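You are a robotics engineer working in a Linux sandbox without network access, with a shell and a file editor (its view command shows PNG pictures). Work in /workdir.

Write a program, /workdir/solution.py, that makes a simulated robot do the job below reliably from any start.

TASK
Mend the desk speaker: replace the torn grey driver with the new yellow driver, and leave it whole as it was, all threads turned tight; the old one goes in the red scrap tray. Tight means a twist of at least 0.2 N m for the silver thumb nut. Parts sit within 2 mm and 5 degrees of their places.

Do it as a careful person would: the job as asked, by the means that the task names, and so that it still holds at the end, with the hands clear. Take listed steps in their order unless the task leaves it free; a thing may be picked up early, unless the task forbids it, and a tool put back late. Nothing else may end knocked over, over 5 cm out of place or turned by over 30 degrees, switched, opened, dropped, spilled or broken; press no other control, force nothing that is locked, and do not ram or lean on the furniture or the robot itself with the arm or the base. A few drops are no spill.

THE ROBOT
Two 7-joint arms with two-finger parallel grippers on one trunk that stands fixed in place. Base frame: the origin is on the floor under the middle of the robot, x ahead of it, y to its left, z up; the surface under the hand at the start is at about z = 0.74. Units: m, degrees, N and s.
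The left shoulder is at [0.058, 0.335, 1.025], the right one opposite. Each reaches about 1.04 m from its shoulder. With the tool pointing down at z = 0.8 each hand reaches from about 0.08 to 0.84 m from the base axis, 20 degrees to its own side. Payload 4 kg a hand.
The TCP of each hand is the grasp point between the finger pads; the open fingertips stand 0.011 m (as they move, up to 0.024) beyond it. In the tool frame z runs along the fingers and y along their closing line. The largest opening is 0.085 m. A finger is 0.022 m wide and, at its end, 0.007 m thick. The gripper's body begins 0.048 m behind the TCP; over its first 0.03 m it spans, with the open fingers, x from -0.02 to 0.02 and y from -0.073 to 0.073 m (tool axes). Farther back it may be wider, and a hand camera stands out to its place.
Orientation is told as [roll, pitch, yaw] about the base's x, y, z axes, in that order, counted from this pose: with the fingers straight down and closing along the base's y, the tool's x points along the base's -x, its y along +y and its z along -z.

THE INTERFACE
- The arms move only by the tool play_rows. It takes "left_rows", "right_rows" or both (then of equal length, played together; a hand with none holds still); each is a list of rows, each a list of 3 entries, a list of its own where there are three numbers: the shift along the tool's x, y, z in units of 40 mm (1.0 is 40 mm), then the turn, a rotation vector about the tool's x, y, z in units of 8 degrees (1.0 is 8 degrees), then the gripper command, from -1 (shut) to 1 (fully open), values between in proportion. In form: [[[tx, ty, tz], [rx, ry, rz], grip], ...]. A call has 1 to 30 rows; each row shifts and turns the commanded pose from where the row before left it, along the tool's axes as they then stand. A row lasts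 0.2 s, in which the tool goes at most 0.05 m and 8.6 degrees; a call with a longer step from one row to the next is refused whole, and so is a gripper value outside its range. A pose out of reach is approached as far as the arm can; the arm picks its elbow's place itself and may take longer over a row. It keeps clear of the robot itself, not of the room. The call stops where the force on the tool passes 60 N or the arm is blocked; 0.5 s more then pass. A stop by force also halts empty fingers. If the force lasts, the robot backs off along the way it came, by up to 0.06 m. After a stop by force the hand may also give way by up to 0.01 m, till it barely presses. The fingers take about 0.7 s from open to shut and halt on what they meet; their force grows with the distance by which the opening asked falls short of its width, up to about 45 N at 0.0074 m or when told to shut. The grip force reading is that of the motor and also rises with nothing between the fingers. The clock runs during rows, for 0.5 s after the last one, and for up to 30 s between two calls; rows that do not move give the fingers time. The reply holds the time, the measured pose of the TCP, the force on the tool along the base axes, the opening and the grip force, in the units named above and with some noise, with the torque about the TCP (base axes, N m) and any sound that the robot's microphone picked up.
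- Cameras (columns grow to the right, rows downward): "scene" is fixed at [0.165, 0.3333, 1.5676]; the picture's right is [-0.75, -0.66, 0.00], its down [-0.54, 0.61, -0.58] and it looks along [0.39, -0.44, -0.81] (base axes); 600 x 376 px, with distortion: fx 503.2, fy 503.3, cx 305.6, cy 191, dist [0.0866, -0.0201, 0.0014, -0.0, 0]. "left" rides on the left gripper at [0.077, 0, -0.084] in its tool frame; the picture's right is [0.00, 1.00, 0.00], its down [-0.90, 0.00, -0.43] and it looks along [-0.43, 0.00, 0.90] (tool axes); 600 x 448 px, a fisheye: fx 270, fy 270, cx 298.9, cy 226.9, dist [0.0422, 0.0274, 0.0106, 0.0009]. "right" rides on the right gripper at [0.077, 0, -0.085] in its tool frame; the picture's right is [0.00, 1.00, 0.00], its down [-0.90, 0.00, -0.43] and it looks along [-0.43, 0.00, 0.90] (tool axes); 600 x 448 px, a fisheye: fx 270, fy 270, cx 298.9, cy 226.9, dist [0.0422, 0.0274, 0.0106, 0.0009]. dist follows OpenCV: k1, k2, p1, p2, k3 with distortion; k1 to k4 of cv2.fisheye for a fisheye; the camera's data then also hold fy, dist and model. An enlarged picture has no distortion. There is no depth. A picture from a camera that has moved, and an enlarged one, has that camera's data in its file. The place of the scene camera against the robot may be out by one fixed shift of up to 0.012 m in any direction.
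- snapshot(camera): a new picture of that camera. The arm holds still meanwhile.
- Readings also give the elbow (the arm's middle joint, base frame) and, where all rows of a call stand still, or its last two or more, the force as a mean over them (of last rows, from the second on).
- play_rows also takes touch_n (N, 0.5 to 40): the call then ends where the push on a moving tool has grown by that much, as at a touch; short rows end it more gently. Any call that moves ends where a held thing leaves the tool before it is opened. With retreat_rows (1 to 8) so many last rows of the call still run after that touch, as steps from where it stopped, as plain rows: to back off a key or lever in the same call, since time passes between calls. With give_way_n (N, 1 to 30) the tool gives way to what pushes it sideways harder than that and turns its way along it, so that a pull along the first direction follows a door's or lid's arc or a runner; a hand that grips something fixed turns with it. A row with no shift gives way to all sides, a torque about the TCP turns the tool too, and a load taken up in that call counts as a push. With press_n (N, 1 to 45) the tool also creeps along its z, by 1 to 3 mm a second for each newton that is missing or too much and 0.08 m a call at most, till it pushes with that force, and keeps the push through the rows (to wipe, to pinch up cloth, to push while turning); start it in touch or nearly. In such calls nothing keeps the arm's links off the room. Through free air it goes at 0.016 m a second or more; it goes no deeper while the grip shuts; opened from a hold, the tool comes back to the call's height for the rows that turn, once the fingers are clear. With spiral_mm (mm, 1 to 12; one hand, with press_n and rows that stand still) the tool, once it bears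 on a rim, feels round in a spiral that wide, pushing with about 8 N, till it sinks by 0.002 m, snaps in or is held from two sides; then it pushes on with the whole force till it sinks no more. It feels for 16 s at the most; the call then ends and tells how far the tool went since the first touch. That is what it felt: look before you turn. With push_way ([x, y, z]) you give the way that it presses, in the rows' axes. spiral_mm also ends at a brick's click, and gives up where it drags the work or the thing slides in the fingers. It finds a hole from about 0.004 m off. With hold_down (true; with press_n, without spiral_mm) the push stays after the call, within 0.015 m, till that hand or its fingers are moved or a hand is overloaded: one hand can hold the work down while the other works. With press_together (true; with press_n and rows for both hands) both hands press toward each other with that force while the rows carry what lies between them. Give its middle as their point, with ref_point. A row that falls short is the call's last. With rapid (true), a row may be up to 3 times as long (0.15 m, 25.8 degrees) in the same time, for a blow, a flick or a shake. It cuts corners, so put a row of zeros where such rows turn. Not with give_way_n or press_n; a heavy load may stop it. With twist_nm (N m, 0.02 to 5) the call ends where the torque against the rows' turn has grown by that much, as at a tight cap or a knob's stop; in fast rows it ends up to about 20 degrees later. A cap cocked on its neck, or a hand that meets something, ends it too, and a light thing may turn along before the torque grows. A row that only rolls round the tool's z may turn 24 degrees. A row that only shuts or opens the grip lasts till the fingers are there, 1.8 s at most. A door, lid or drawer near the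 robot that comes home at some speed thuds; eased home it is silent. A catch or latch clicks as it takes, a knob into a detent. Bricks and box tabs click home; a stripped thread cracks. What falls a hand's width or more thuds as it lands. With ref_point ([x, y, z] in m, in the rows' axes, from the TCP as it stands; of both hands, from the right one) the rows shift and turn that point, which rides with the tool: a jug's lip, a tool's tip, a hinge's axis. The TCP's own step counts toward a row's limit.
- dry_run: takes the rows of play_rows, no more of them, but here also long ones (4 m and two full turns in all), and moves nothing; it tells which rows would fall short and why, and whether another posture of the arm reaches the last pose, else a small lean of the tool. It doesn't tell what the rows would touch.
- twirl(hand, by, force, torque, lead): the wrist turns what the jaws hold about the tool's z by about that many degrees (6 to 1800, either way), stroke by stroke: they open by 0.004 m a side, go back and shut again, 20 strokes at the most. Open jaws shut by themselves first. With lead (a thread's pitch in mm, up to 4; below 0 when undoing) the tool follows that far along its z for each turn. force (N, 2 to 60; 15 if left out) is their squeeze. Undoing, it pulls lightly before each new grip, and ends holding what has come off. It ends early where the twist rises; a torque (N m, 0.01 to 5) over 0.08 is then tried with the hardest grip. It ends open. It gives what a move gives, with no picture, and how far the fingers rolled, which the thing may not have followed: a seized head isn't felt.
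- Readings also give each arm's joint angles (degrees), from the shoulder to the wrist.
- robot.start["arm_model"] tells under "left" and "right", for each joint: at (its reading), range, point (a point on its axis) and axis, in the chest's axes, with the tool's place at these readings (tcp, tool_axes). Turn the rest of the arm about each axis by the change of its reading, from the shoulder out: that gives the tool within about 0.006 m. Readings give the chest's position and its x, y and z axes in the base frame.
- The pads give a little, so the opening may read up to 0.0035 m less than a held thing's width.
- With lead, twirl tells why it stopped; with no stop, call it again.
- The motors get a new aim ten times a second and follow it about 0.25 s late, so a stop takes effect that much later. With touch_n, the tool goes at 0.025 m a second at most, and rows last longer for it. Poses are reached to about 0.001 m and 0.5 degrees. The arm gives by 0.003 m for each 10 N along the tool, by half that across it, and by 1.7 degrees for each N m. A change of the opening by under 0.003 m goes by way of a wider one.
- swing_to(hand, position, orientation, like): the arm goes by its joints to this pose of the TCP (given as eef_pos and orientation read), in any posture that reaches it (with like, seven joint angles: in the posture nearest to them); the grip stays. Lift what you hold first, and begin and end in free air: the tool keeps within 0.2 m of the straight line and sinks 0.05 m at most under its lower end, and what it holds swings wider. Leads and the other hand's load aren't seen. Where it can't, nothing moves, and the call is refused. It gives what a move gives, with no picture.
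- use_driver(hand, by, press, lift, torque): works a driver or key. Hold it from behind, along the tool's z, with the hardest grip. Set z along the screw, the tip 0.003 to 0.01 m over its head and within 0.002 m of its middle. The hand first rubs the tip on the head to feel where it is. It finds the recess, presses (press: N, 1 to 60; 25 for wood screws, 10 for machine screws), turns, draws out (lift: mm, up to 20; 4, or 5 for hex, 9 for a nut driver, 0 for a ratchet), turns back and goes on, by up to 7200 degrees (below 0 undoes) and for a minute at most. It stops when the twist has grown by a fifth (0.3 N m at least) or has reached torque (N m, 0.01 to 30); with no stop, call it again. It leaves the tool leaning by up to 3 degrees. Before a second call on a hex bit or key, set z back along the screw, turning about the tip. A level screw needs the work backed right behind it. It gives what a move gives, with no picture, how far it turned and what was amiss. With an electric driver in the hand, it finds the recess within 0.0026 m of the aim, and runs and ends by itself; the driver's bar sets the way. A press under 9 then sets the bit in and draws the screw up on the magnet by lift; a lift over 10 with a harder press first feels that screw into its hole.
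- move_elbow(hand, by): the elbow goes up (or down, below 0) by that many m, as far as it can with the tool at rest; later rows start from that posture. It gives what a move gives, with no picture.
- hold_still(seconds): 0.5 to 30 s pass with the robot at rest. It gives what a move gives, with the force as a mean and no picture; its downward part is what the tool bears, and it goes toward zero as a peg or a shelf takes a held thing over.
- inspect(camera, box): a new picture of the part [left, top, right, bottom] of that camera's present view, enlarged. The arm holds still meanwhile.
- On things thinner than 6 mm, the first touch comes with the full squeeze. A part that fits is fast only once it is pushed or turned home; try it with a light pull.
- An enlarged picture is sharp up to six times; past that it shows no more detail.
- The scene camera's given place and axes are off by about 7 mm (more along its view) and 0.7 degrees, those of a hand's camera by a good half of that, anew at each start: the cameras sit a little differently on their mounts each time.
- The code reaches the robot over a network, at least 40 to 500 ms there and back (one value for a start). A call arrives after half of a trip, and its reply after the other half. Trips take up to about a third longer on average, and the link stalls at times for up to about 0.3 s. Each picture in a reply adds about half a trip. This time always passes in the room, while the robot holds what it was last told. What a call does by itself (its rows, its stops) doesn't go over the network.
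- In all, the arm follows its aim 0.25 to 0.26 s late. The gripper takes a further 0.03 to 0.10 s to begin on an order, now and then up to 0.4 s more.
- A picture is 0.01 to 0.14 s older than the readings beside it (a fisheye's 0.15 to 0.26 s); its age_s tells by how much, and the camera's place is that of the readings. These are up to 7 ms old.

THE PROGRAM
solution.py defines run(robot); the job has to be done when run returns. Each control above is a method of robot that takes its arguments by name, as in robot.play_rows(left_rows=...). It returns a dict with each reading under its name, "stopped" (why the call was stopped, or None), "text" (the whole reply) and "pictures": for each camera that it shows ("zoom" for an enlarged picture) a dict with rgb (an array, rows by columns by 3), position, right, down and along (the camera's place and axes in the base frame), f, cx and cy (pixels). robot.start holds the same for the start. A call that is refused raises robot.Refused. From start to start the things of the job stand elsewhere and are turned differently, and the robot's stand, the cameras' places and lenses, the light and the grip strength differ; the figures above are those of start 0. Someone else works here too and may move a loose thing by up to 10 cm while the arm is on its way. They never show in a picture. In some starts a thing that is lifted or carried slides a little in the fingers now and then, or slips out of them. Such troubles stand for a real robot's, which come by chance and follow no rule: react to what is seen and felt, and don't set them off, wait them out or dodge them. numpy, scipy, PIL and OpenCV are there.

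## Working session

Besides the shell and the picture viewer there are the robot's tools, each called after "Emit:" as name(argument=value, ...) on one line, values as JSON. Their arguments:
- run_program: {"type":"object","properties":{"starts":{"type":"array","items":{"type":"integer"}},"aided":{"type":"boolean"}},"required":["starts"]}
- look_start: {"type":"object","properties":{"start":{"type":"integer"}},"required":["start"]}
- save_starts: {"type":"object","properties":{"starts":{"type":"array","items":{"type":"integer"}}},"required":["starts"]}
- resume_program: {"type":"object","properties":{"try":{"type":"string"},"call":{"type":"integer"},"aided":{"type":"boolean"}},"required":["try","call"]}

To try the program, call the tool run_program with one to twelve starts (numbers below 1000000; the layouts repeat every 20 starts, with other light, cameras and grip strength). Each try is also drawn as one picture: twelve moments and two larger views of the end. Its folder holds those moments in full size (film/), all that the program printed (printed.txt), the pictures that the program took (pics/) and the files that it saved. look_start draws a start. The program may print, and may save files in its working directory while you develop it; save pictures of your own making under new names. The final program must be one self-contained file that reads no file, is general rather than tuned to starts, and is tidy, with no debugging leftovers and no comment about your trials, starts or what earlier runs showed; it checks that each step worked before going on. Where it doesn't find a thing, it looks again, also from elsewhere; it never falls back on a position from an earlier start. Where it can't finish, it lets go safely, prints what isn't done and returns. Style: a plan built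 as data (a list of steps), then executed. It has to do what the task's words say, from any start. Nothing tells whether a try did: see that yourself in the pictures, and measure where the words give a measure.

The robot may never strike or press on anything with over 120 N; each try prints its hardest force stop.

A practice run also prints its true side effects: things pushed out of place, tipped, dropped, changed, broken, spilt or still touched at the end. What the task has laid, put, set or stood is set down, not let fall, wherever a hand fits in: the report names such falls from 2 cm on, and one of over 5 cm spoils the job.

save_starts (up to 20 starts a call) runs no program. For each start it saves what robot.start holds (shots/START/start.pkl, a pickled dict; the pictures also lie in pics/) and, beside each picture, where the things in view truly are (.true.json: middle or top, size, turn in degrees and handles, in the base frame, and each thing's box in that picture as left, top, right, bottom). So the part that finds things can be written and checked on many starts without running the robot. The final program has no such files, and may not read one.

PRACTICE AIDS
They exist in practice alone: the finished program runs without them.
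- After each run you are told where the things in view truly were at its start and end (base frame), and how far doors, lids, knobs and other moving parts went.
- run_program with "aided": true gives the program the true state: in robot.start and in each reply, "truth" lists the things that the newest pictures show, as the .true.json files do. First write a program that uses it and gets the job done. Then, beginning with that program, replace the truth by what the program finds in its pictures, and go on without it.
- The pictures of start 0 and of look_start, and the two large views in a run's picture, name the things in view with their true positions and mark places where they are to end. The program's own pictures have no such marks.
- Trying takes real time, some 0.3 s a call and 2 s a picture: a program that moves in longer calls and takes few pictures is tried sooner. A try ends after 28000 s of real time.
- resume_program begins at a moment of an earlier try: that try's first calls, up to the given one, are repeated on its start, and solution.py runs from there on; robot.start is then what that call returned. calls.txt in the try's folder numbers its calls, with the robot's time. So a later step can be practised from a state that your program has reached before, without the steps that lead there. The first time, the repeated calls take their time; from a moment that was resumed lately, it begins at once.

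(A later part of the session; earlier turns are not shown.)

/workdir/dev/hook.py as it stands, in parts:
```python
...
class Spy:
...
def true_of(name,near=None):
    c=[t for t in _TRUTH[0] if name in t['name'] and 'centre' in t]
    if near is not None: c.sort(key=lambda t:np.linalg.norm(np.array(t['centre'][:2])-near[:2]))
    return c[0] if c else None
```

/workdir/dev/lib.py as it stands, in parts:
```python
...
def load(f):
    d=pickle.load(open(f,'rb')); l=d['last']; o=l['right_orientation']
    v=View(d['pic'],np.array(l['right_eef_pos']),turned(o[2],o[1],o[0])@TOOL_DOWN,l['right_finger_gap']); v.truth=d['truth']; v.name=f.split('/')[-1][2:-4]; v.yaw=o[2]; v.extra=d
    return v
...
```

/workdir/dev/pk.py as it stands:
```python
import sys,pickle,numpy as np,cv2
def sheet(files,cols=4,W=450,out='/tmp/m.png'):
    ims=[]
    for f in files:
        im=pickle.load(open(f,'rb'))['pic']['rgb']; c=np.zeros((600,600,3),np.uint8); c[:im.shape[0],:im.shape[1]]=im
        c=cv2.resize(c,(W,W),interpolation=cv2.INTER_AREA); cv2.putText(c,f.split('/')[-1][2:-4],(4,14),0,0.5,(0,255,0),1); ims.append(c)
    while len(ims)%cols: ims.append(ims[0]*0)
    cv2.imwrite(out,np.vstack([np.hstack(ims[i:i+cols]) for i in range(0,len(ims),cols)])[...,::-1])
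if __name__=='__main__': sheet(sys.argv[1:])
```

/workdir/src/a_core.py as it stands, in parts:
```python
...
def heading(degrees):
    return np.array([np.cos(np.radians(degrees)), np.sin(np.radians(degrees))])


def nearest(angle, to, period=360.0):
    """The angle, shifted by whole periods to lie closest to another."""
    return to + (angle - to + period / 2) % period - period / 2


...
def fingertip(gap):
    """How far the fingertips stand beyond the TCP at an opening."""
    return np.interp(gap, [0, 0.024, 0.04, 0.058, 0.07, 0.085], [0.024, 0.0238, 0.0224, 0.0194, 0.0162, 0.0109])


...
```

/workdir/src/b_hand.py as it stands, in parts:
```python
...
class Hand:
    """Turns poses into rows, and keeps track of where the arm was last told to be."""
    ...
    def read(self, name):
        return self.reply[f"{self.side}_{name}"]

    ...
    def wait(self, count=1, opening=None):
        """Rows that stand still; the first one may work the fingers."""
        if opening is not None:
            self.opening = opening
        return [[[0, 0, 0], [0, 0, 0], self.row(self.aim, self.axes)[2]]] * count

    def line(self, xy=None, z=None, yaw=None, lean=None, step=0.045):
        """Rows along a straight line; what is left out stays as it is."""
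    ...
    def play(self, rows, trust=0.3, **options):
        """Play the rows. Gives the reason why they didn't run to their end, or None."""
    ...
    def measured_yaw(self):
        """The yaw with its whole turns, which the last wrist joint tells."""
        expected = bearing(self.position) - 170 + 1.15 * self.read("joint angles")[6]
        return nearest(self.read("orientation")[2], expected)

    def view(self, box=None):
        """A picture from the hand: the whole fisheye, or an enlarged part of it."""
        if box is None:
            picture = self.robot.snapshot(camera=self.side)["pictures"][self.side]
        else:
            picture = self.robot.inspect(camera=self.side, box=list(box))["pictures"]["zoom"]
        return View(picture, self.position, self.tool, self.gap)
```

Emit:
run_program(starts=[8,10], aided=true)

```text
start 8: the program ran to its end; ended at 33 s after 17 calls; force stops 0; side effects: none; picture: runs/015_start8/film.png
truly, at the start (base frame, m): wooden speaker cabinet middle [0.43, -0.16, 0.796], turned -23.0 degrees; black clamp plate middle [0.408, -0.15, 0.82], turned -23.0 degrees; silver grille middle [0.408, -0.15, 0.826], turned -23.0 degrees; red rubber washer middle [0.365, -0.132, 0.835], turned -23.0 degrees; red rubber washer middle [0.452, -0.169, 0.835], turned -23.0 degrees; silver thumb nut middle [0.365, -0.132, 0.847], turned -23.0 degrees; silver thumb nut middle [0.452, -0.169, 0.847], turned -23.0 degrees; torn grey driver middle [0.408, -0.15, 0.8], turned -23.0 degrees; scrap top [0.423, 0.092, 0.744], turned -76.0 degrees; red scrap tray middle [0.423, 0.092, 0.755], turned -76.0 degrees; desk speaker leaflet middle [0.693, -0.075, 0.873], turned -89.0 degrees
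truly, at the end (base frame, m): wooden speaker cabinet middle [0.412, -0.29, 0.796], turned -23.0 degrees; black clamp plate middle [0.39, -0.281, 0.82], turned -23.0 degrees; silver grille middle [0.39, -0.281, 0.826], turned -23.0 degrees; red rubber washer middle [0.347, -0.262, 0.835], turned -23.0 degrees; red rubber washer middle [0.433, -0.299, 0.835], turned -23.0 degrees; silver thumb nut middle [0.347, -0.262, 0.847], turned -23.0 degrees; silver thumb nut middle [0.433, -0.299, 0.847], turned -23.0 degrees; torn grey driver middle [0.39, -0.281, 0.8], turned -23.0 degrees; scrap top [0.423, 0.092, 0.744], turned -76.0 degrees; desk speaker leaflet middle [0.693, -0.075, 0.873], turned -89.0 degrees; red silicone pad middle [0.375, 0.455, 0.744], turned 0.0 degrees; red scrap tray middle [0.423, 0.092, 0.755], turned -76.0 degrees; black thumb nut middle [0.332, 0.589, 0.747], turned -90.0 degrees; yellow buffer middle [0.392, 0.6, 0.746], turned -90.0 degrees; press plate middle [0.545, 0.465, 0.757], turned -90.0 degrees; black thumb nut middle [0.332, 0.651, 0.747], turned -90.0 degrees
], 'size': [0.2, 0.11, 0.112], 'yaw': -23.0, 'tilt': 0, 'foot_top_z': [0.74, 0.852]} {'name': 'silver thumb nut', 'centre': [0.452, -0.169, 0.847], 'size': [0.026, 0.026, 0.014], 'yaw': -23.0, 'tilt': 0, 'foot_top_z': [0.84, 0.854]}
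  3 run           8.6 [ 0.4516 -0.1698  0.905 ] y-293 e [-0.4 -0.8 -0.6] [ 0.1 -0.2  0.1] F [-0.7, -1.6, 0.9] T -0.02 g 0.0418 0.0 j7 -129.8 el -0.2504  
  5 run          10.9 [ 0.452  -0.1687  0.8655] y-293 e [ 0.1  0.5 -0.1] [ 0.1 -0.  -0. ] F [0.5, 0.0, -0.6] T 0.01 g 0.0418 0.1 j7 -128.9 el -0.2393  
  6 run          12.5 [ 0.4518 -0.1686  0.8658] y-293 e [-0.1  0.5  0.2] [ 0.1 -0.   0.1] F [0.1, 0.6, -0.3] T 0.0 g 0.026 45.1 j7 -128.9 el -0.2394  
  7 run          14.7 [ 0.4519 -0.1694  0.8857] y-293 e [-0.  -0.3  0.1] [ 0.   0.  -0.1] F [-0.7, -0.1, -12.9] T -0.01 g 0.026 44.7 j7 -129.5 el -0.2441  
{'name': 'wooden speaker cabinet', 'centre': [0.432, -0.161, 0.815], 'size': [0.2, 0.11, 0.112], 'yaw': -23.0, 'tilt': 2, 'foot_top_z': [0.756, 0.874]} None
  9 run          17.0 [ 0.4514 -0.1694  0.905 ] y-293 e [-0.5 -0.2 -0.6] [-0.1  0.  -0.1] F [-0.9, -0.5, -13.4] T 0.03 g 0.026 44.7 j7 -130.0 el -0.2466  
{'name': 'wooden speaker cabinet', 'centre': [0.432, -0.161, 0.834], 'size': [0.2, 0.11, 0.112], 'yaw': -23.0, 'tilt': 2, 'foot_top_z': [0.776, 0.893]} None
 11 run          19.3 [ 0.4519 -0.1689  0.9254] y-293 e [ 0.1  0.3 -0. ] [-0.  -0.1 -0.1] F [-0.3, -0.9, -12.8] T 0.0 g 0.026 44.9 j7 -130.3 el -0.2538  
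{'name': 'wooden speaker cabinet', 'centre': [0.432, -0.16, 0.855], 'size': [0.2, 0.11, 0.112], 'yaw': -23.0, 'tilt': 2, 'foot_top_z': [0.796, 0.913]} None
 13 run          23.4 [ 0.4324 -0.2986  0.9254] y-293 e [ 0.6  0.5 -0. ] [-0.  -0.1 -0.1] F [0.1, 1.1, -13.3] T 0.03 g 0.026 45.1 j7 -112.1 el -0.3028  
{'name': 'wooden speaker cabinet', 'centre': [0.413, -0.29, 0.855], 'size': [0.2, 0.11, 0.112], 'yaw': -23.0, 'tilt': 2, 'foot_top_z': [0.796, 0.913]} None
 15 run          27.1 [ 0.4328 -0.299   0.8671] y-293 e [ 0.8 -0.   7.1] [ 0.2  0.6 -0. ] F [0.5, -0.4, -10.6] T -0.06 g 0.026 44.8 j7 -109.1 el -0.2934 STOP in row 14 (right hand): the force on the tool changed by as much as was asked; the commanded pose now  
 16 run          33.1 [ 0.4275 -0.1598  1.001 ] y-155 e [-2.5  0.2  1. ] [-0.3 -0.5 -0.2] F [0.7, 0.0, 0.6] T -0.01 g 0.0391 0.0 j7 -3.4 el -0.302  
{'name': 'wooden speaker cabinet', 'centre': [0.412, -0.29, 0.796], 'size': [0.2, 0.11, 0.112], 'yaw': -23.0, 'tilt': 0, 'foot_top_z': [0.74, 0.852]} None

start 10: the program ran to its end; ended at 32 s after 17 calls; force stops 0; side effects: none; picture: runs/015_start10/film.png
truly, at the start (base frame, m): wooden speaker cabinet middle [0.5, -0.313, 0.812], turned -21.0 degrees; new yellow driver middle [0.605, -0.333, 0.763], turned -79.0 degrees; black clamp plate middle [0.475, -0.303, 0.832], turned -22.0 degrees; silver grille middle [0.475, -0.302, 0.838], turned -22.0 degrees; red rubber washer middle [0.43, -0.286, 0.839], turned -20.0 degrees; red rubber washer middle [0.516, -0.319, 0.855], turned -21.0 degrees; silver thumb nut middle [0.427, -0.285, 0.85], turned -21.0 degrees; silver thumb nut middle [0.514, -0.318, 0.866], turned -21.0 degrees; torn grey driver middle [0.477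, -0.305, 0.812], turned -25.0 degrees; scrap top [0.517, -0.132, 0.744], turned 27.0 degrees; red scrap tray middle [0.517, -0.132, 0.755], turned 27.0 degrees; desk speaker leaflet middle [0.786, -0.224, 0.873], turned -88.0 degrees
truly, at the end (base frame, m): wooden speaker cabinet middle [0.46, -0.295, 0.81], turned -19.0 degrees; new yellow driver middle [0.563, -0.312, 0.759], turned -78.0 degrees; black clamp plate middle [0.435, -0.287, 0.83], turned -19.0 degrees; silver grille middle [0.434, -0.286, 0.837], turned -19.0 degrees; red rubber washer middle [0.389, -0.271, 0.839], turned -18.0 degrees; red rubber washer middle [0.476, -0.301, 0.852], turned -18.0 degrees; silver thumb nut middle [0.387, -0.27, 0.85], turned -19.0 degrees; silver thumb nut middle [0.475, -0.3, 0.864], turned -18.0 degrees; torn grey driver middle [0.437, -0.288, 0.811], turned -12.0 degrees; scrap top [0.517, -0.132, 0.744], turned 27.0 degrees; red scrap tray middle [0.517, -0.132, 0.755], turned 27.0 degrees; black thumb nut middle [0.382, 0.451, 0.747], turned -90.0 degrees; black thumb nut middle [0.382, 0.389, 0.747], turned -90.0 degrees; desk speaker leaflet middle [0.786, -0.224, 0.873], turned -88.0 degrees; yellow buffer middle [0.442, 0.4, 0.746], turned -90.0 degrees; yellow buffer middle [0.442, 0.455, 0.746], turned -90.0 degrees
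.5102 -0.315   0.9019] y-290 e [-1.  -0.3 -0.5] [-0.  -0.1  0. ] F [1.1, 0.4, -12.9] T 0.0 g 0.0269 39.2 j7 -106.8 el -0.3093  
{'name': 'wooden speaker cabinet', 'centre': [0.497, -0.308, 0.832], 'size': [0.2, 0.11, 0.112], 'yaw': -19.0, 'tilt': 8, 'foot_top_z': [0.762, 0.901]} {'name': 'new yellow driver', 'centre': [0.599, -0.325, 0.781], 'size': [0.056, 0.056, 0.036], 'yaw': -78.0, 'tilt': 5, 'foot_top_z': [0.76, 0.802]}
  9 run          18.0 [ 0.5104 -0.3149  0.9219] y-290 e [-0.5 -0.1 -0.3] [-0.  -0.1  0. ] F [0.7, 0.5, -13.0] T -0.02 g 0.0269 38.7 j7 -107.1 el -0.305  
{'name': 'wooden speaker cabinet', 'centre': [0.497, -0.308, 0.852], 'size': [0.2, 0.11, 0.112], 'yaw': -19.0, 'tilt': 8, 'foot_top_z': [0.782, 0.921]} {'name': 'new yellow driver', 'centre': [0.599, -0.325, 0.801], 'size': [0.056, 0.056, 0.036], 'yaw': -78.0, 'tilt': 5, 'foot_top_z': [0.779, 0.822]}
 11 run          20.4 [ 0.5115 -0.3148  0.9424] y-290 e [0.8 0.  0.3] [-0.  -0.1  0. ] F [-0.1, 1.1, -12.6] T 0.0 g 0.0269 38.3 j7 -107.3 el -0.3072  
{'name': 'wooden speaker cabinet', 'centre': [0.498, -0.308, 0.872], 'size': [0.2, 0.11, 0.112], 'yaw': -19.0, 'tilt': 8, 'foot_top_z': [0.803, 0.942]} {'name': 'new yellow driver', 'centre': [0.6, -0.325, 0.821], 'size': [0.056, 0.056, 0.036], 'yaw': -78.0, 'tilt': 5, 'foot_top_z': [0.8, 0.842]}
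 13 run          22.8 [ 0.4736 -0.3018  0.942 ] y-290 e [ 0.2 -0.7 -0.2] [-0.2  0.2 -0. ] F [0.2, -0.4, -12.8] T -0.01 g 0.0269 39.0 j7 -109.8 el -0.307  
{'name': 'wooden speaker cabinet', 'centre': [0.459, -0.296, 0.872], 'size': [0.2, 0.11, 0.112], 'yaw': -19.0, 'tilt': 8, 'foot_top_z': [0.802, 0.941]} {'name': 'new yellow driver', 'centre': [0.561, -0.312, 0.82], 'size': [0.056, 0.056, 0.036], 'yaw': -78.0, 'tilt': 4, 'foot_top_z': [0.799, 0.841]}
 15 run          26.6 [ 0.4735 -0.3014  0.8808] y-290 e [ 0.1 -0.1 20.8] [-0.2  0.1  0. ] F [0.0, 0.4, -11.1] T -0.02 g 0.0269 38.9 j7 -108.5 el -0.2987 STOP in row 15 (right hand): the force on the tool changed by as much as was asked; the commanded pose now  
 16 run          32.0 [ 0.4958 -0.3086  0.9998] y-177 e [-0.2  0.4 -0.2] [ 0.2  0.  -0.1] F [0.1, 0.1, 0.8] T -0.01 g 0.0404 0.0 j7 -2.3 el -0.3445  
{'name': 'wooden speaker cabinet', 'centre': [0.46, -0.295, 0.81], 'size': [0.2, 0.11, 0.112], 'yaw': -19.0, 'tilt': 8, 'foot_top_z': [0.74, 0.88]} {'name': 'new yellow driver', 'centre': [0.563, -0.312, 0.759], 'size': [0.056, 0.056, 0.036], 'yaw': -78.0, 'tilt': 5, 'foot_top_z': [0.738, 0.781]}
```

```bash
cd /workdir && python3 dev/pk.py runs/015_start8/z_*.pkl runs/015_start10/z_*.pkl; ls runs/015_start10 runs/015_start10/film; cat runs/015_start10/printed.txt | cut -c1-220 | head -20
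```

```text
runs/015_start10:
calls.txt
film
film.png
pics
printed.txt
solution.py
z_002_start.pkl
z_004_above.pkl
z_008_lift.pkl
z_010_lift.pkl
z_012_lift.pkl
z_014_aside.pkl
z_017_end.pkl

runs/015_start10/film:
00_0s.png
01_0s.png
02_8s.png
03_8s.png
04_16s.png
05_16s.png
06_23s.png
07_23s.png
08_32s.png
09_32s.png
10_32s.png
11_32s.png
  1 run           3.9 [0.3286 0.4209 1.08  ] y0 e [-1.4  0.9  0. ] [-0.3  0.  -0.1] F [-0.4, 0.1, 0.2] T -0.01 g 0.0849 0.1 j7 175.5 el 0.4513  
{'name': 'wooden speaker cabinet', 'centre': [0.496, -0.309, 0.81], 'size': [0.2, 0.11, 0.112], 'yaw': -20.0, 'tilt': 9, 'foot_top_z': [0.74, 0.88]} {'name': 'silver thumb nut', 'centre': [0.511, -0.315, 0.864], 'size': 
  3 run           7.6 [ 0.512  -0.313   0.9229] y-290 e [1.  2.  0.3] [ 0.1 -0.   0.1] F [1.4, -0.2, 0.7] T 0.03 g 0.0424 0.0 j7 -106.7 el -0.3048  
  5 run          10.2 [ 0.5108 -0.3155  0.8818] y-290 e [-0.5 -1.1 -0.8] [0.1 0.1 0.1] F [-0.9, 0.6, -0.4] T 0.0 g 0.0424 0.1 j7 -106.1 el -0.3072  
  6 run          12.6 [ 0.5109 -0.3153  0.8801] y-290 e [-0.2 -0.6 -2.3] [ 0.1 -0.1 -0. ] F [0.6, 0.5, -2.9] T -0.13 g 0.0269 39.1 j7 -106.2 el -0.3072  
  7 run          15.6 [ 0.5102 -0.315   0.9019] y-290 e [-1.  -0.3 -0.5] [-0.  -0.1  0. ] F [1.1, 0.4, -12.9] T 0.0 g 0.0269 39.2 j7 -106.8 el -0.3093  
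{'name': 'wooden speaker cabinet', 'centre': [0.497, -0.308, 0.832], 'size': [0.2, 0.11, 0.112], 'yaw': -19.0, 'tilt': 8, 'foot_top_z': [0.762, 0.901]} {'name': 'new yellow driver', 'centre': [0.599, -0.325, 0.781], 'siz
  9 run          18.0 [ 0.5104 -0.3149  0.9219] y-290 e [-0.5 -0.1 -0.3] [-0.  -0.1  0. ] F [0.7, 0.5, -13.0] T -0.02 g 0.0269 38.7 j7 -107.1 el -0.305  
{'name': 'wooden speaker cabinet', 'centre': [0.497, -0.308, 0.852], 'size': [0.2, 0.11, 0.112], 'yaw': -19.0, 'tilt': 8, 'foot_top_z': [0.782, 0.921]} {'name': 'new yellow driver', 'centre': [0.599, -0.325, 0.801], 'siz
 11 run          20.4 [ 0.5115 -0.3148  0.9424] y-290 e [0.8 0.  0.3] [-0.  -0.1  0. ] F [-0.1, 1.1, -12.6] T 0.0 g 0.0269 38.3 j7 -107.3 el -0.3072  
{'name': 'wooden speaker cabinet', 'centre': [0.498, -0.308, 0.872], 'size': [0.2, 0.11, 0.112], 'yaw': -19.0, 'tilt': 8, 'foot_top_z': [0.803, 0.942]} {'name': 'new yellow driver', 'centre': [0.6, -0.325, 0.821], 'size'
 13 run          22.8 [ 0.4736 -0.3018  0.942 ] y-290 e [ 0.2 -0.7 -0.2] [-0.2  0.2 -0. ] F [0.2, -0.4, -12.8] T -0.01 g 0.0269 39.0 j7 -109.8 el -0.307  
{'name': 'wooden speaker cabinet', 'centre': [0.459, -0.296, 0.872], 'size': [0.2, 0.11, 0.112], 'yaw': -19.0, 'tilt': 8, 'foot_top_z': [0.802, 0.941]} {'name': 'new yellow driver', 'centre': [0.561, -0.312, 0.82], 'size
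 15 run          26.6 [ 0.4735 -0.3014  0.8808] y-290 e [ 0.1 -0.1 20.8] [-0.2  0.1  0. ] F [0.0, 0.4, -11.1] T -0.02 g 0.0269 38.9 j7 -108.5 el -0.2987 STOP in row 15 (right hand): the force on the tool changed by as mu
 16 run          32.0 [ 0.4958 -0.3086  0.9998] y-177 e [-0.2  0.4 -0.2] [ 0.2  0.  -0.1] F [0.1, 0.1, 0.8] T -0.01 g 0.0404 0.0 j7 -2.3 el -0.3445  
{'name': 'wooden speaker cabinet', 'centre': [0.46, -0.295, 0.81], 'size': [0.2, 0.11, 0.112], 'yaw': -19.0, 'tilt': 8, 'foot_top_z': [0.74, 0.88]} {'name': 'new yellow driver', 'centre': [0.563, -0.312, 0.759], 'size': 
```

View /tmp/m.png

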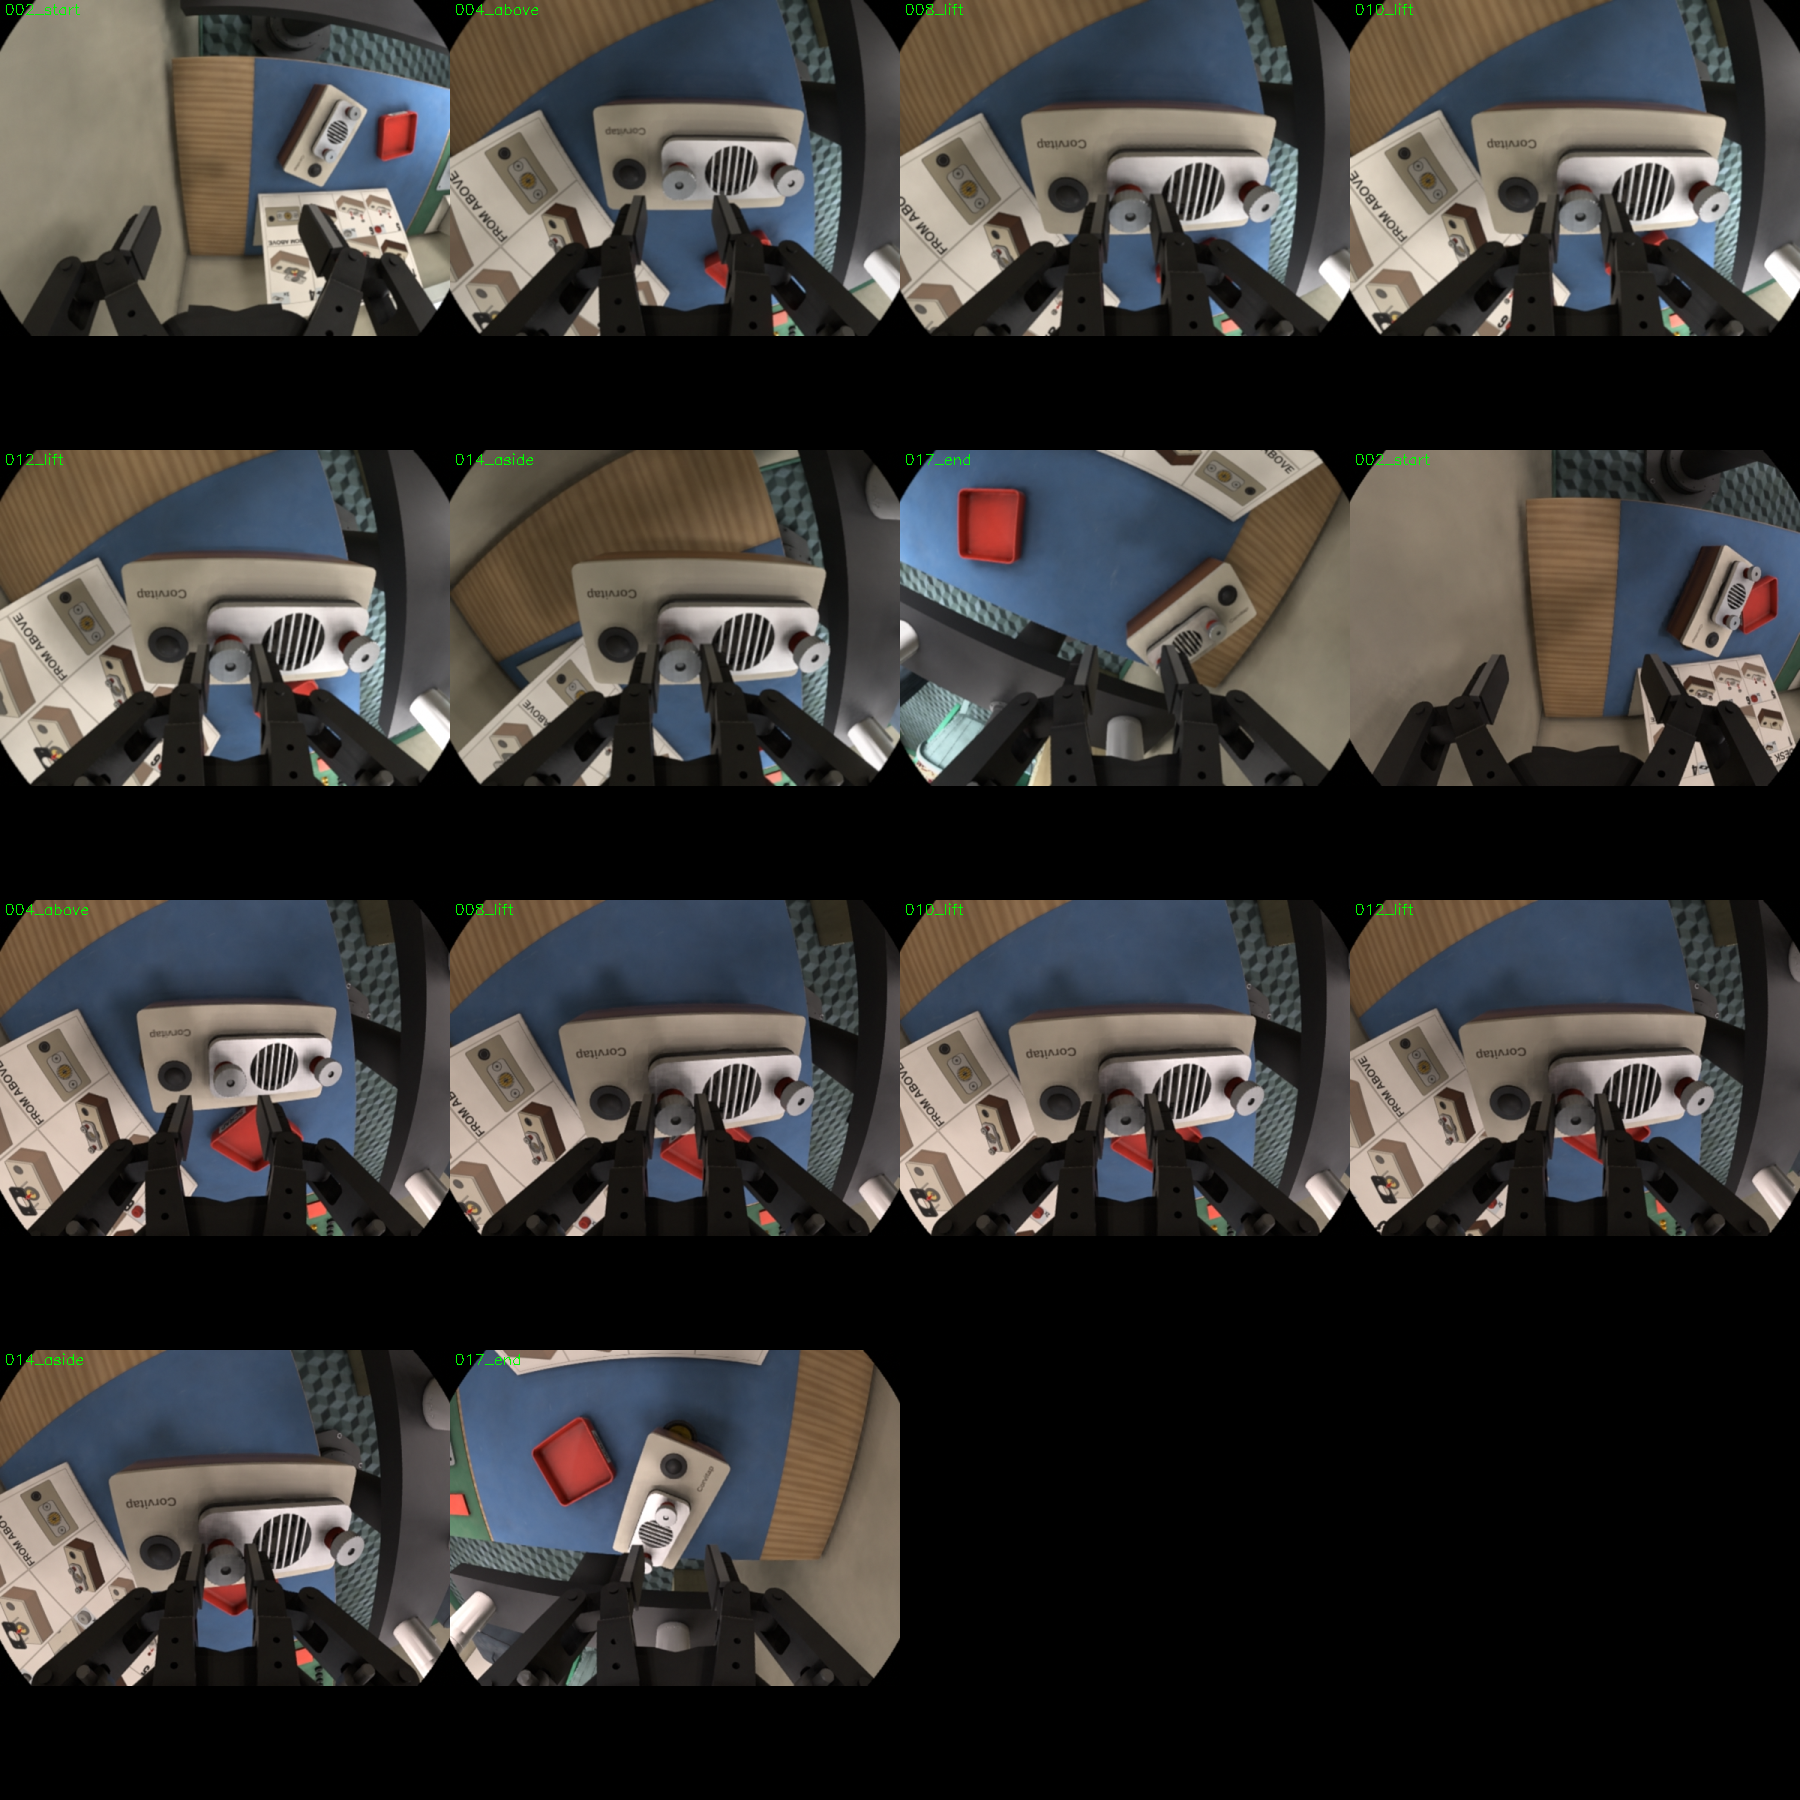

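View /workdir/runs/015_start10/film.png

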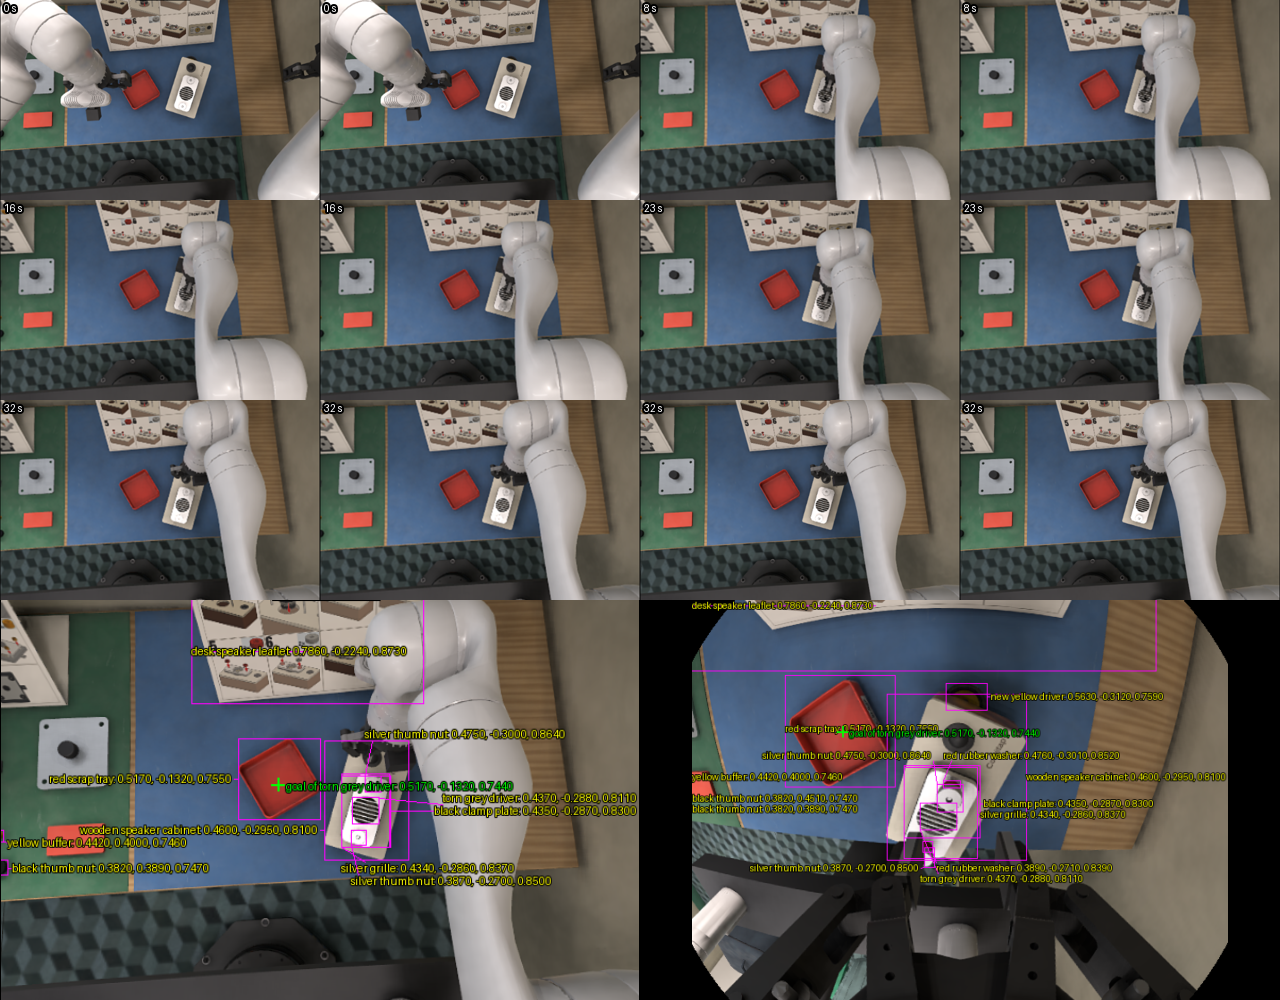

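```bash
cd /workdir && cat > dev/exp016.py <<'E'
def run(robot):
    robot=Spy(robot); h=Hand(robot,'right'); h.yaw=h.measured_yaw()
    l=Hand(robot,'left'); l.measured_yaw=lambda:l.read('orientation')[2]; l.play(l.line([.33,.42],1.08))
    _TRUTH[0]=robot.start['truth']; h.view(None,'start')
    cab=true_of('cabinet'); c=np.array(cab['centre'][:2]); yaw=cab['yaw']; d=heading(yaw)
    y=nearest(yaw+180,-180); h.opening=.07
    h.play(h.line(z=1.0)+h.line(c+.08*d,1.0,y)+h.line(z=.9)+h.wait(2)); h.view(None,'above'); h.view((150,80,450,380),'above')
    def say(): 
        a,b=true_of('cabinet'),true_of('yellow driver'); print('    ',a and (a['centre'],a['yaw'],a['tilt']),b and (b['centre'],b['tilt']))
    say(); t=true_of('yellow driver'); p=np.array(t['centre'][:2])+.010*d
    h.play(h.line(p,.86)+h.wait(2)); h.view((150,80,450,380),'near')
    h.play(h.line(z=.755+fingertip(.056),step=.006),touch_n=6); h.play(h.wait(1,0)+h.wait(2),trust=0); h.view((150,80,450,380),'grip'); say()
    for k in range(5):
        h.play(h.line(h.aim[:2]+.008*d,step=.003)+h.wait(2),trust=0.2,touch_n=25); h.view((150,80,450,380),'pull'); say()
    h.play(h.wait(1,.07)+h.line(z=.9)+h.wait(3)); h.view(None,'end'); say()
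E
cat src/a_core.py src/b_hand.py src/c_find.py dev/hook.py dev/exp016.py > solution.py
```

```text
(no output)
```

Emit:
run_program(starts=[10], aided=true)

```text
start 10: the program ran to its end; ended at 31 s after 22 calls; force stops 0; side effects: none; picture: runs/016_start10/film.png
truly, at the start (base frame, m): wooden speaker cabinet middle [0.5, -0.313, 0.812], turned -21.0 degrees; new yellow driver middle [0.605, -0.333, 0.763], turned -79.0 degrees; black clamp plate middle [0.475, -0.303, 0.832], turned -22.0 degrees; silver grille middle [0.475, -0.302, 0.838], turned -22.0 degrees; red rubber washer middle [0.43, -0.286, 0.839], turned -20.0 degrees; red rubber washer middle [0.516, -0.319, 0.855], turned -21.0 degrees; silver thumb nut middle [0.427, -0.285, 0.85], turned -21.0 degrees; silver thumb nut middle [0.514, -0.318, 0.866], turned -21.0 degrees; torn grey driver middle [0.477, -0.305, 0.812], turned -25.0 degrees; scrap top [0.517, -0.132, 0.744], turned 27.0 degrees; red scrap tray middle [0.517, -0.132, 0.755], turned 27.0 degrees; desk speaker leaflet middle [0.786, -0.224, 0.873], turned -88.0 degrees
truly, at the end (base frame, m): wooden speaker cabinet middle [0.41, -0.267, 0.81], turned 10.0 degrees; new yellow driver middle [0.509, -0.237, 0.759], turned -57.0 degrees; black clamp plate middle [0.384, -0.27, 0.83], turned 10.0 degrees; silver grille middle [0.383, -0.271, 0.837], turned 10.0 degrees; red rubber washer middle [0.427, -0.263, 0.853], turned 8.0 degrees; silver thumb nut middle [0.333, -0.279, 0.85], turned 10.0 degrees; silver thumb nut middle [0.425, -0.264, 0.864], turned 11.0 degrees; torn grey driver middle [0.386, -0.271, 0.811], turned -6.0 degrees; scrap top [0.518, -0.119, 0.744], turned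 24.0 degrees; desk speaker leaflet middle [0.786, -0.224, 0.873], turned -88.0 degrees; red scrap tray middle [0.518, -0.119, 0.755], turned 24.0 degrees; black thumb nut middle [0.382, 0.451, 0.747], turned -90.0 degrees; black thumb nut middle [0.382, 0.389, 0.747], turned -90.0 degrees; yellow buffer middle [0.442, 0.4, 0.746], turned -90.0 degrees; yellow buffer middle [0.442, 0.455, 0.746], turned -90.0 degrees; red silicone pad middle [0.425, 0.255, 0.744], turned 0.0 degrees
  1 run           3.9 [0.3286 0.4208 1.0802] y0 e [-1.4  0.8  0.2] [-0.3  0.  -0.1] F [-0.4, 0.1, 0.2] T -0.01 g 0.0849 0.1 j7 175.5 el 0.4513  
  3 run          10.3 [ 0.5721 -0.3386  0.8998] y-201 e [ 0.4  0.1 -0.2] [ 0.1 -0.   0.2] F [1.4, -0.2, 0.7] T 0.03 g 0.0704 0.0 j7 -24.2 el -0.3618  
     ([0.491, -0.306, 0.81], -19.0, 8) ([0.594, -0.323, 0.759], 4)
  6 run          12.1 [ 0.6036 -0.3253  0.8599] y-201 e [ 0.3  1.3 -0.1] [ 0.1 -0.   0.2] F [0.1, -0.2, -0.3] T 0.01 g 0.0704 0.1 j7 -25.7 el -0.3571  
  8 run          16.3 [ 0.6033 -0.3259  0.7748] y-201 e [-0.1  0.3  0.1] [ 0.1 -0.   0.2] F [0.6, 0.4, 0.9] T 0.0 g 0.0704 0.1 j7 -26.2 el -0.3556  
  9 run          18.7 [ 0.6028 -0.3263  0.7749] y-201 e [-0.6 -0.2  0.1] [ 0.2  0.  -0.2] F [0.1, 0.7, -0.3] T 0.02 g 0.0001 28.5 j7 -26.2 el -0.3556  
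     ([0.437, -0.264, 0.81], 8.0, 8) ([0.539, -0.233, 0.759], 5)
 11 run          20.5 [ 0.6105 -0.3301  0.7749] y-201 e [-0.3 -1.1  0.1] [ 0.2  0.  -0.1] F [-0.9, 0.1, -0.4] T 0.02 g 0.0001 28.2 j7 -25.7 el -0.3558  
     ([0.432, -0.265, 0.81], 9.0, 8) ([0.533, -0.233, 0.759], 5)
 13 run          22.4 [ 0.6184 -0.3323  0.7747] y-201 e [ 0.2 -0.2 -0.1] [-0.3  0.1 -0.1] F [-0.8, 0.1, 0.3] T 0.01 g 0.0001 28.6 j7 -25.8 el -0.3542  
     ([0.426, -0.265, 0.81], 10.0, 8) ([0.526, -0.233, 0.759], 6)
 15 run          24.2 [ 0.6254 -0.3349  0.7741] y-201 e [-0.3  0.1 -0.7] [-0.3  0.1 -0.1] F [-0.4, 0.5, -0.3] T 0.0 g 0.0001 28.8 j7 -25.4 el -0.3595  
     ([0.421, -0.266, 0.81], 10.0, 8) ([0.521, -0.233, 0.759], 4)
 17 run          26.0 [ 0.6337 -0.3383  0.7745] y-201 e [ 0.6 -0.5 -0.1] [-0.3  0.1 -0.1] F [-0.1, -0.5, -0.2] T 0.02 g 0.0001 28.6 j7 -25.0 el -0.3567  
     ([0.418, -0.267, 0.81], 10.0, 8) ([0.518, -0.234, 0.76], 6)
 19 run          27.8 [ 0.6409 -0.3412  0.7746] y-201 e [ 0.2 -0.4 -0. ] [ 0.2  0.  -0.1] F [0.9, 0.6, 0.1] T -0.03 g 0.0001 28.2 j7 -24.1 el -0.364  
     ([0.416, -0.267, 0.81], 10.0, 8) ([0.515, -0.235, 0.759], 3)
 21 run          30.6 [ 0.6411 -0.3422  0.9014] y-201 e [ 0.3 -1.3  1.4] [ 0.2  0.  -0.1] F [-1.1, 0.5, 0.4] T 0.0 g 0.0703 0.1 j7 -23.6 el -0.3681  
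     ([0.41, -0.268, 0.811], 10.0, 9) ([0.509, -0.236, 0.762], 7)
```

```bash
cd /workdir && python3 - <<'E'
import pickle,glob
for f in sorted(glob.glob('runs/016_start10/z_*.pkl')):
    d=pickle.load(open(f,'rb')); print(f[-18:],d['last']['time'],d['last']['right_eef_pos'],[(t['name'][-8:],t['centre'],t['yaw']) for t in d['truth'] if 'cabinet' in t['name'] or 'yellow dr' in t['name']])
E
python3 dev/pk.py runs/016_start10/z_00*.pkl runs/016_start10/z_010*.pkl runs/016_start10/z_022*.pkl; cat runs/016_start10/calls.txt | cut -c1-150 | head -12
```

```text
10/z_002_start.pkl 0.0 [0.459, -0.5962, 1.0441] [(' cabinet', [0.497, -0.31, 0.81], -21.0), ('w driver', [0.601, -0.329, 0.76], -79.0)]
10/z_004_above.pkl 10.3 [0.5721, -0.3386, 0.8998] [(' cabinet', [0.491, -0.306, 0.81], -19.0), ('w driver', [0.594, -0.323, 0.759], -78.0)]
10/z_005_above.pkl 10.3 [0.5721, -0.3386, 0.8998] [(' cabinet', [0.491, -0.306, 0.81], -19.0), ('w driver', [0.594, -0.323, 0.759], -78.0)]
t10/z_007_near.pkl 12.1 [0.6036, -0.3253, 0.8599] [(' cabinet', [0.487, -0.304, 0.812], -18.0), ('w driver', [0.591, -0.321, 0.763], -77.0)]
t10/z_010_grip.pkl 18.7 [0.6028, -0.3263, 0.7749] [(' cabinet', [0.437, -0.264, 0.81], 8.0), ('w driver', [0.539, -0.233, 0.759], -54.0)]
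t10/z_012_pull.pkl 20.5 [0.6105, -0.3301, 0.7749] [(' cabinet', [0.432, -0.265, 0.81], 9.0), ('w driver', [0.533, -0.233, 0.759], -54.0)]
t10/z_014_pull.pkl 22.4 [0.6184, -0.3323, 0.7747] [(' cabinet', [0.426, -0.265, 0.81], 10.0), ('w driver', [0.526, -0.233, 0.759], -54.0)]
t10/z_016_pull.pkl 24.2 [0.6254, -0.3349, 0.7741] [(' cabinet', [0.421, -0.266, 0.81], 10.0), ('w driver', [0.521, -0.233, 0.759], -55.0)]
t10/z_018_pull.pkl 26.0 [0.6337, -0.3383, 0.7745] [(' cabinet', [0.418, -0.267, 0.81], 10.0), ('w driver', [0.518, -0.234, 0.76], -55.0)]
t10/z_020_pull.pkl 27.8 [0.6409, -0.3412, 0.7746] [(' cabinet', [0.416, -0.267, 0.81], 10.0), ('w driver', [0.515, -0.235, 0.759], -56.0)]
rt10/z_022_end.pkl 30.6 [0.6411, -0.3422, 0.9014] [(' cabinet', [0.41, -0.268, 0.811], 10.0), ('w driver', [0.509, -0.236, 0.762], -57.0)]
1 3.9 s play_rows
2 4.0 s snapshot
3 10.3 s play_rows
4 10.4 s snapshot
5 10.6 s inspect
6 12.1 s play_rows
7 12.2 s inspect
8 16.3 s play_rows
9 18.7 s play_rows
10 18.8 s inspect
11 20.5 s play_rows
12 20.7 s inspect
```

View /tmp/m.png

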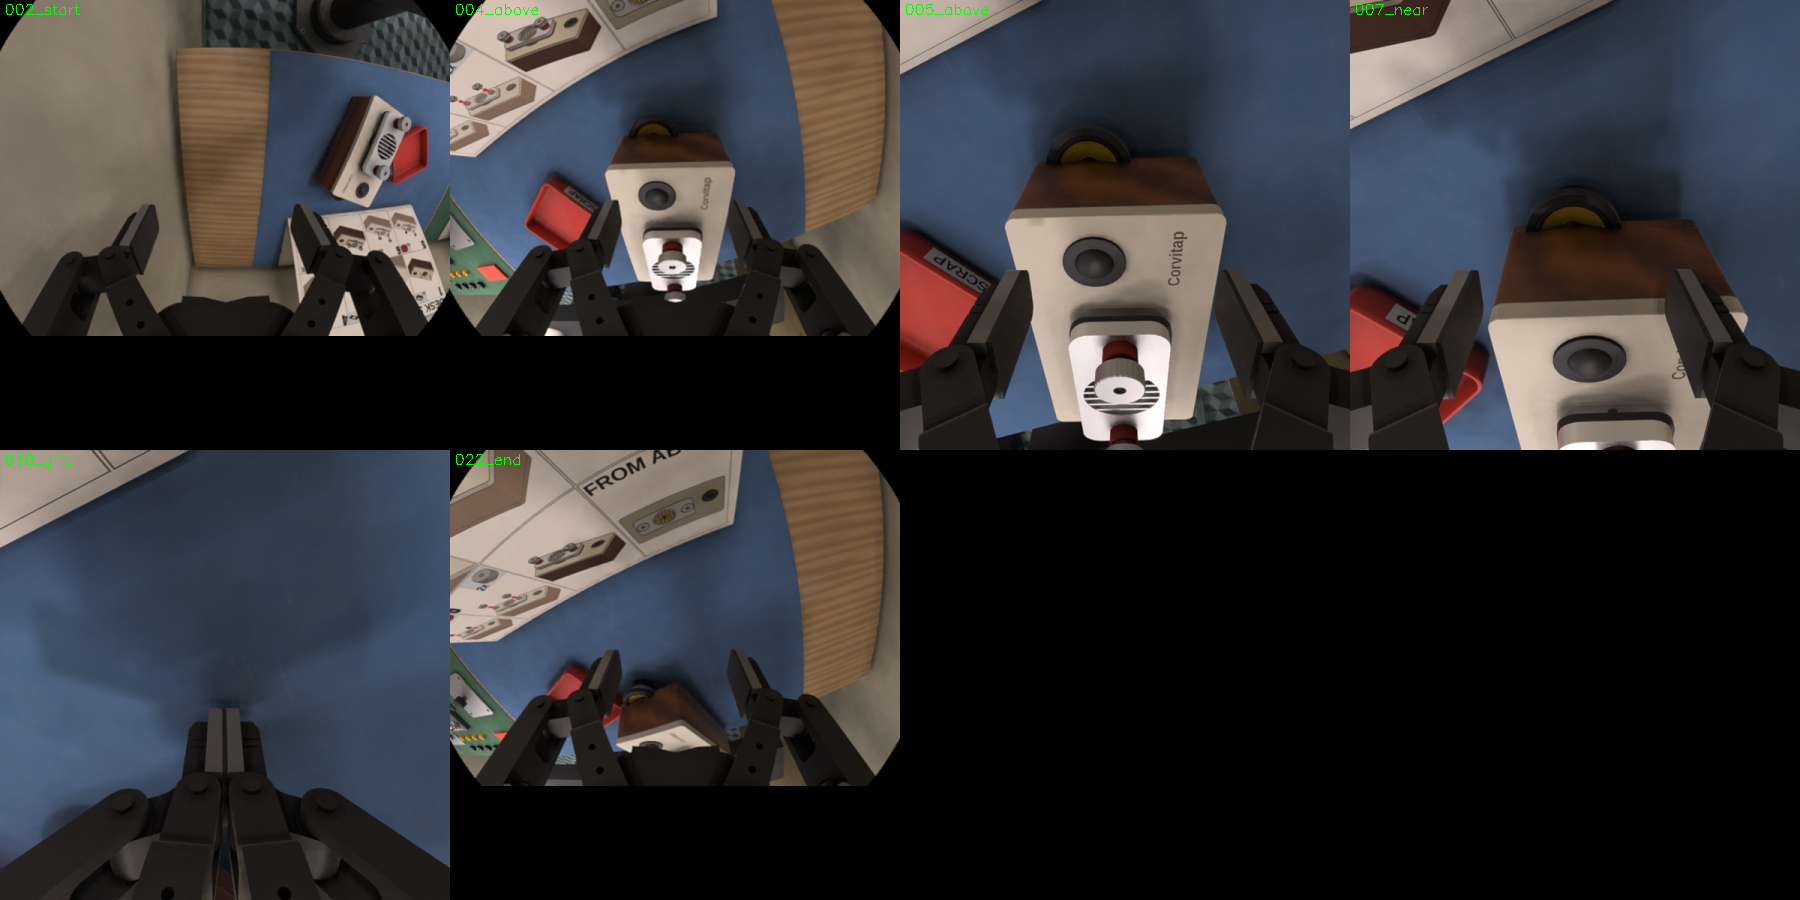

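```bash
cd /workdir && cat > dev/exp016.py <<'E'
def run(robot):
    robot=Spy(robot); h=Hand(robot,'right'); h.yaw=h.measured_yaw()
    _TRUTH[0]=robot.start['truth']
    def say(): 
        a,b=true_of('cabinet'),true_of('yellow driver'); print('    ',a and (a['centre'],a['yaw'],a['tilt']),b and (b['centre'],b['tilt']))
    for attempt in range(3):
        cab=true_of('cabinet'); c=np.array(cab['centre'][:2]); yaw=cab['yaw']; d=heading(yaw)
        y=nearest(yaw+180,-180); h.opening=.074
        h.play(h.line(z=1.0 if attempt==0 else .9)+h.line(c+.1*d,None,y)+h.line(z=.87)); h.view(None,'above')
        say(); t=true_of('yellow driver'); d=heading(true_of('cabinet')['yaw']); p=np.array(t['centre'][:2])+.008*d
        h.play(h.line(p,.85)+h.line(z=.81,step=.02)); h.view(None,'near'); say()
        t=true_of('yellow driver')
        if not t or np.linalg.norm(t['centre'][:2]-p)>.03: continue
        p=np.array(t['centre'][:2])+.006*d
        h.play(h.line(p,.762+fingertip(.056),step=.01)+h.wait(1,0)+h.wait(2),trust=0); h.view((150,80,450,380),'grip'); say()
        if h.gap>.03: break
    for k in range(4):
        h.play(h.line(h.aim[:2]+.01*d,step=.004)+h.wait(2),trust=0.2,touch_n=25); h.view((150,80,450,380),'pull'); say()
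    h.play(h.wait(1,.07)+h.line(z=.9)+h.wait(3)); h.view(None,'end'); say()
E
cat src/a_core.py src/b_hand.py src/c_find.py dev/hook.py dev/exp016.py > solution.py
```

```text
(no output)
```

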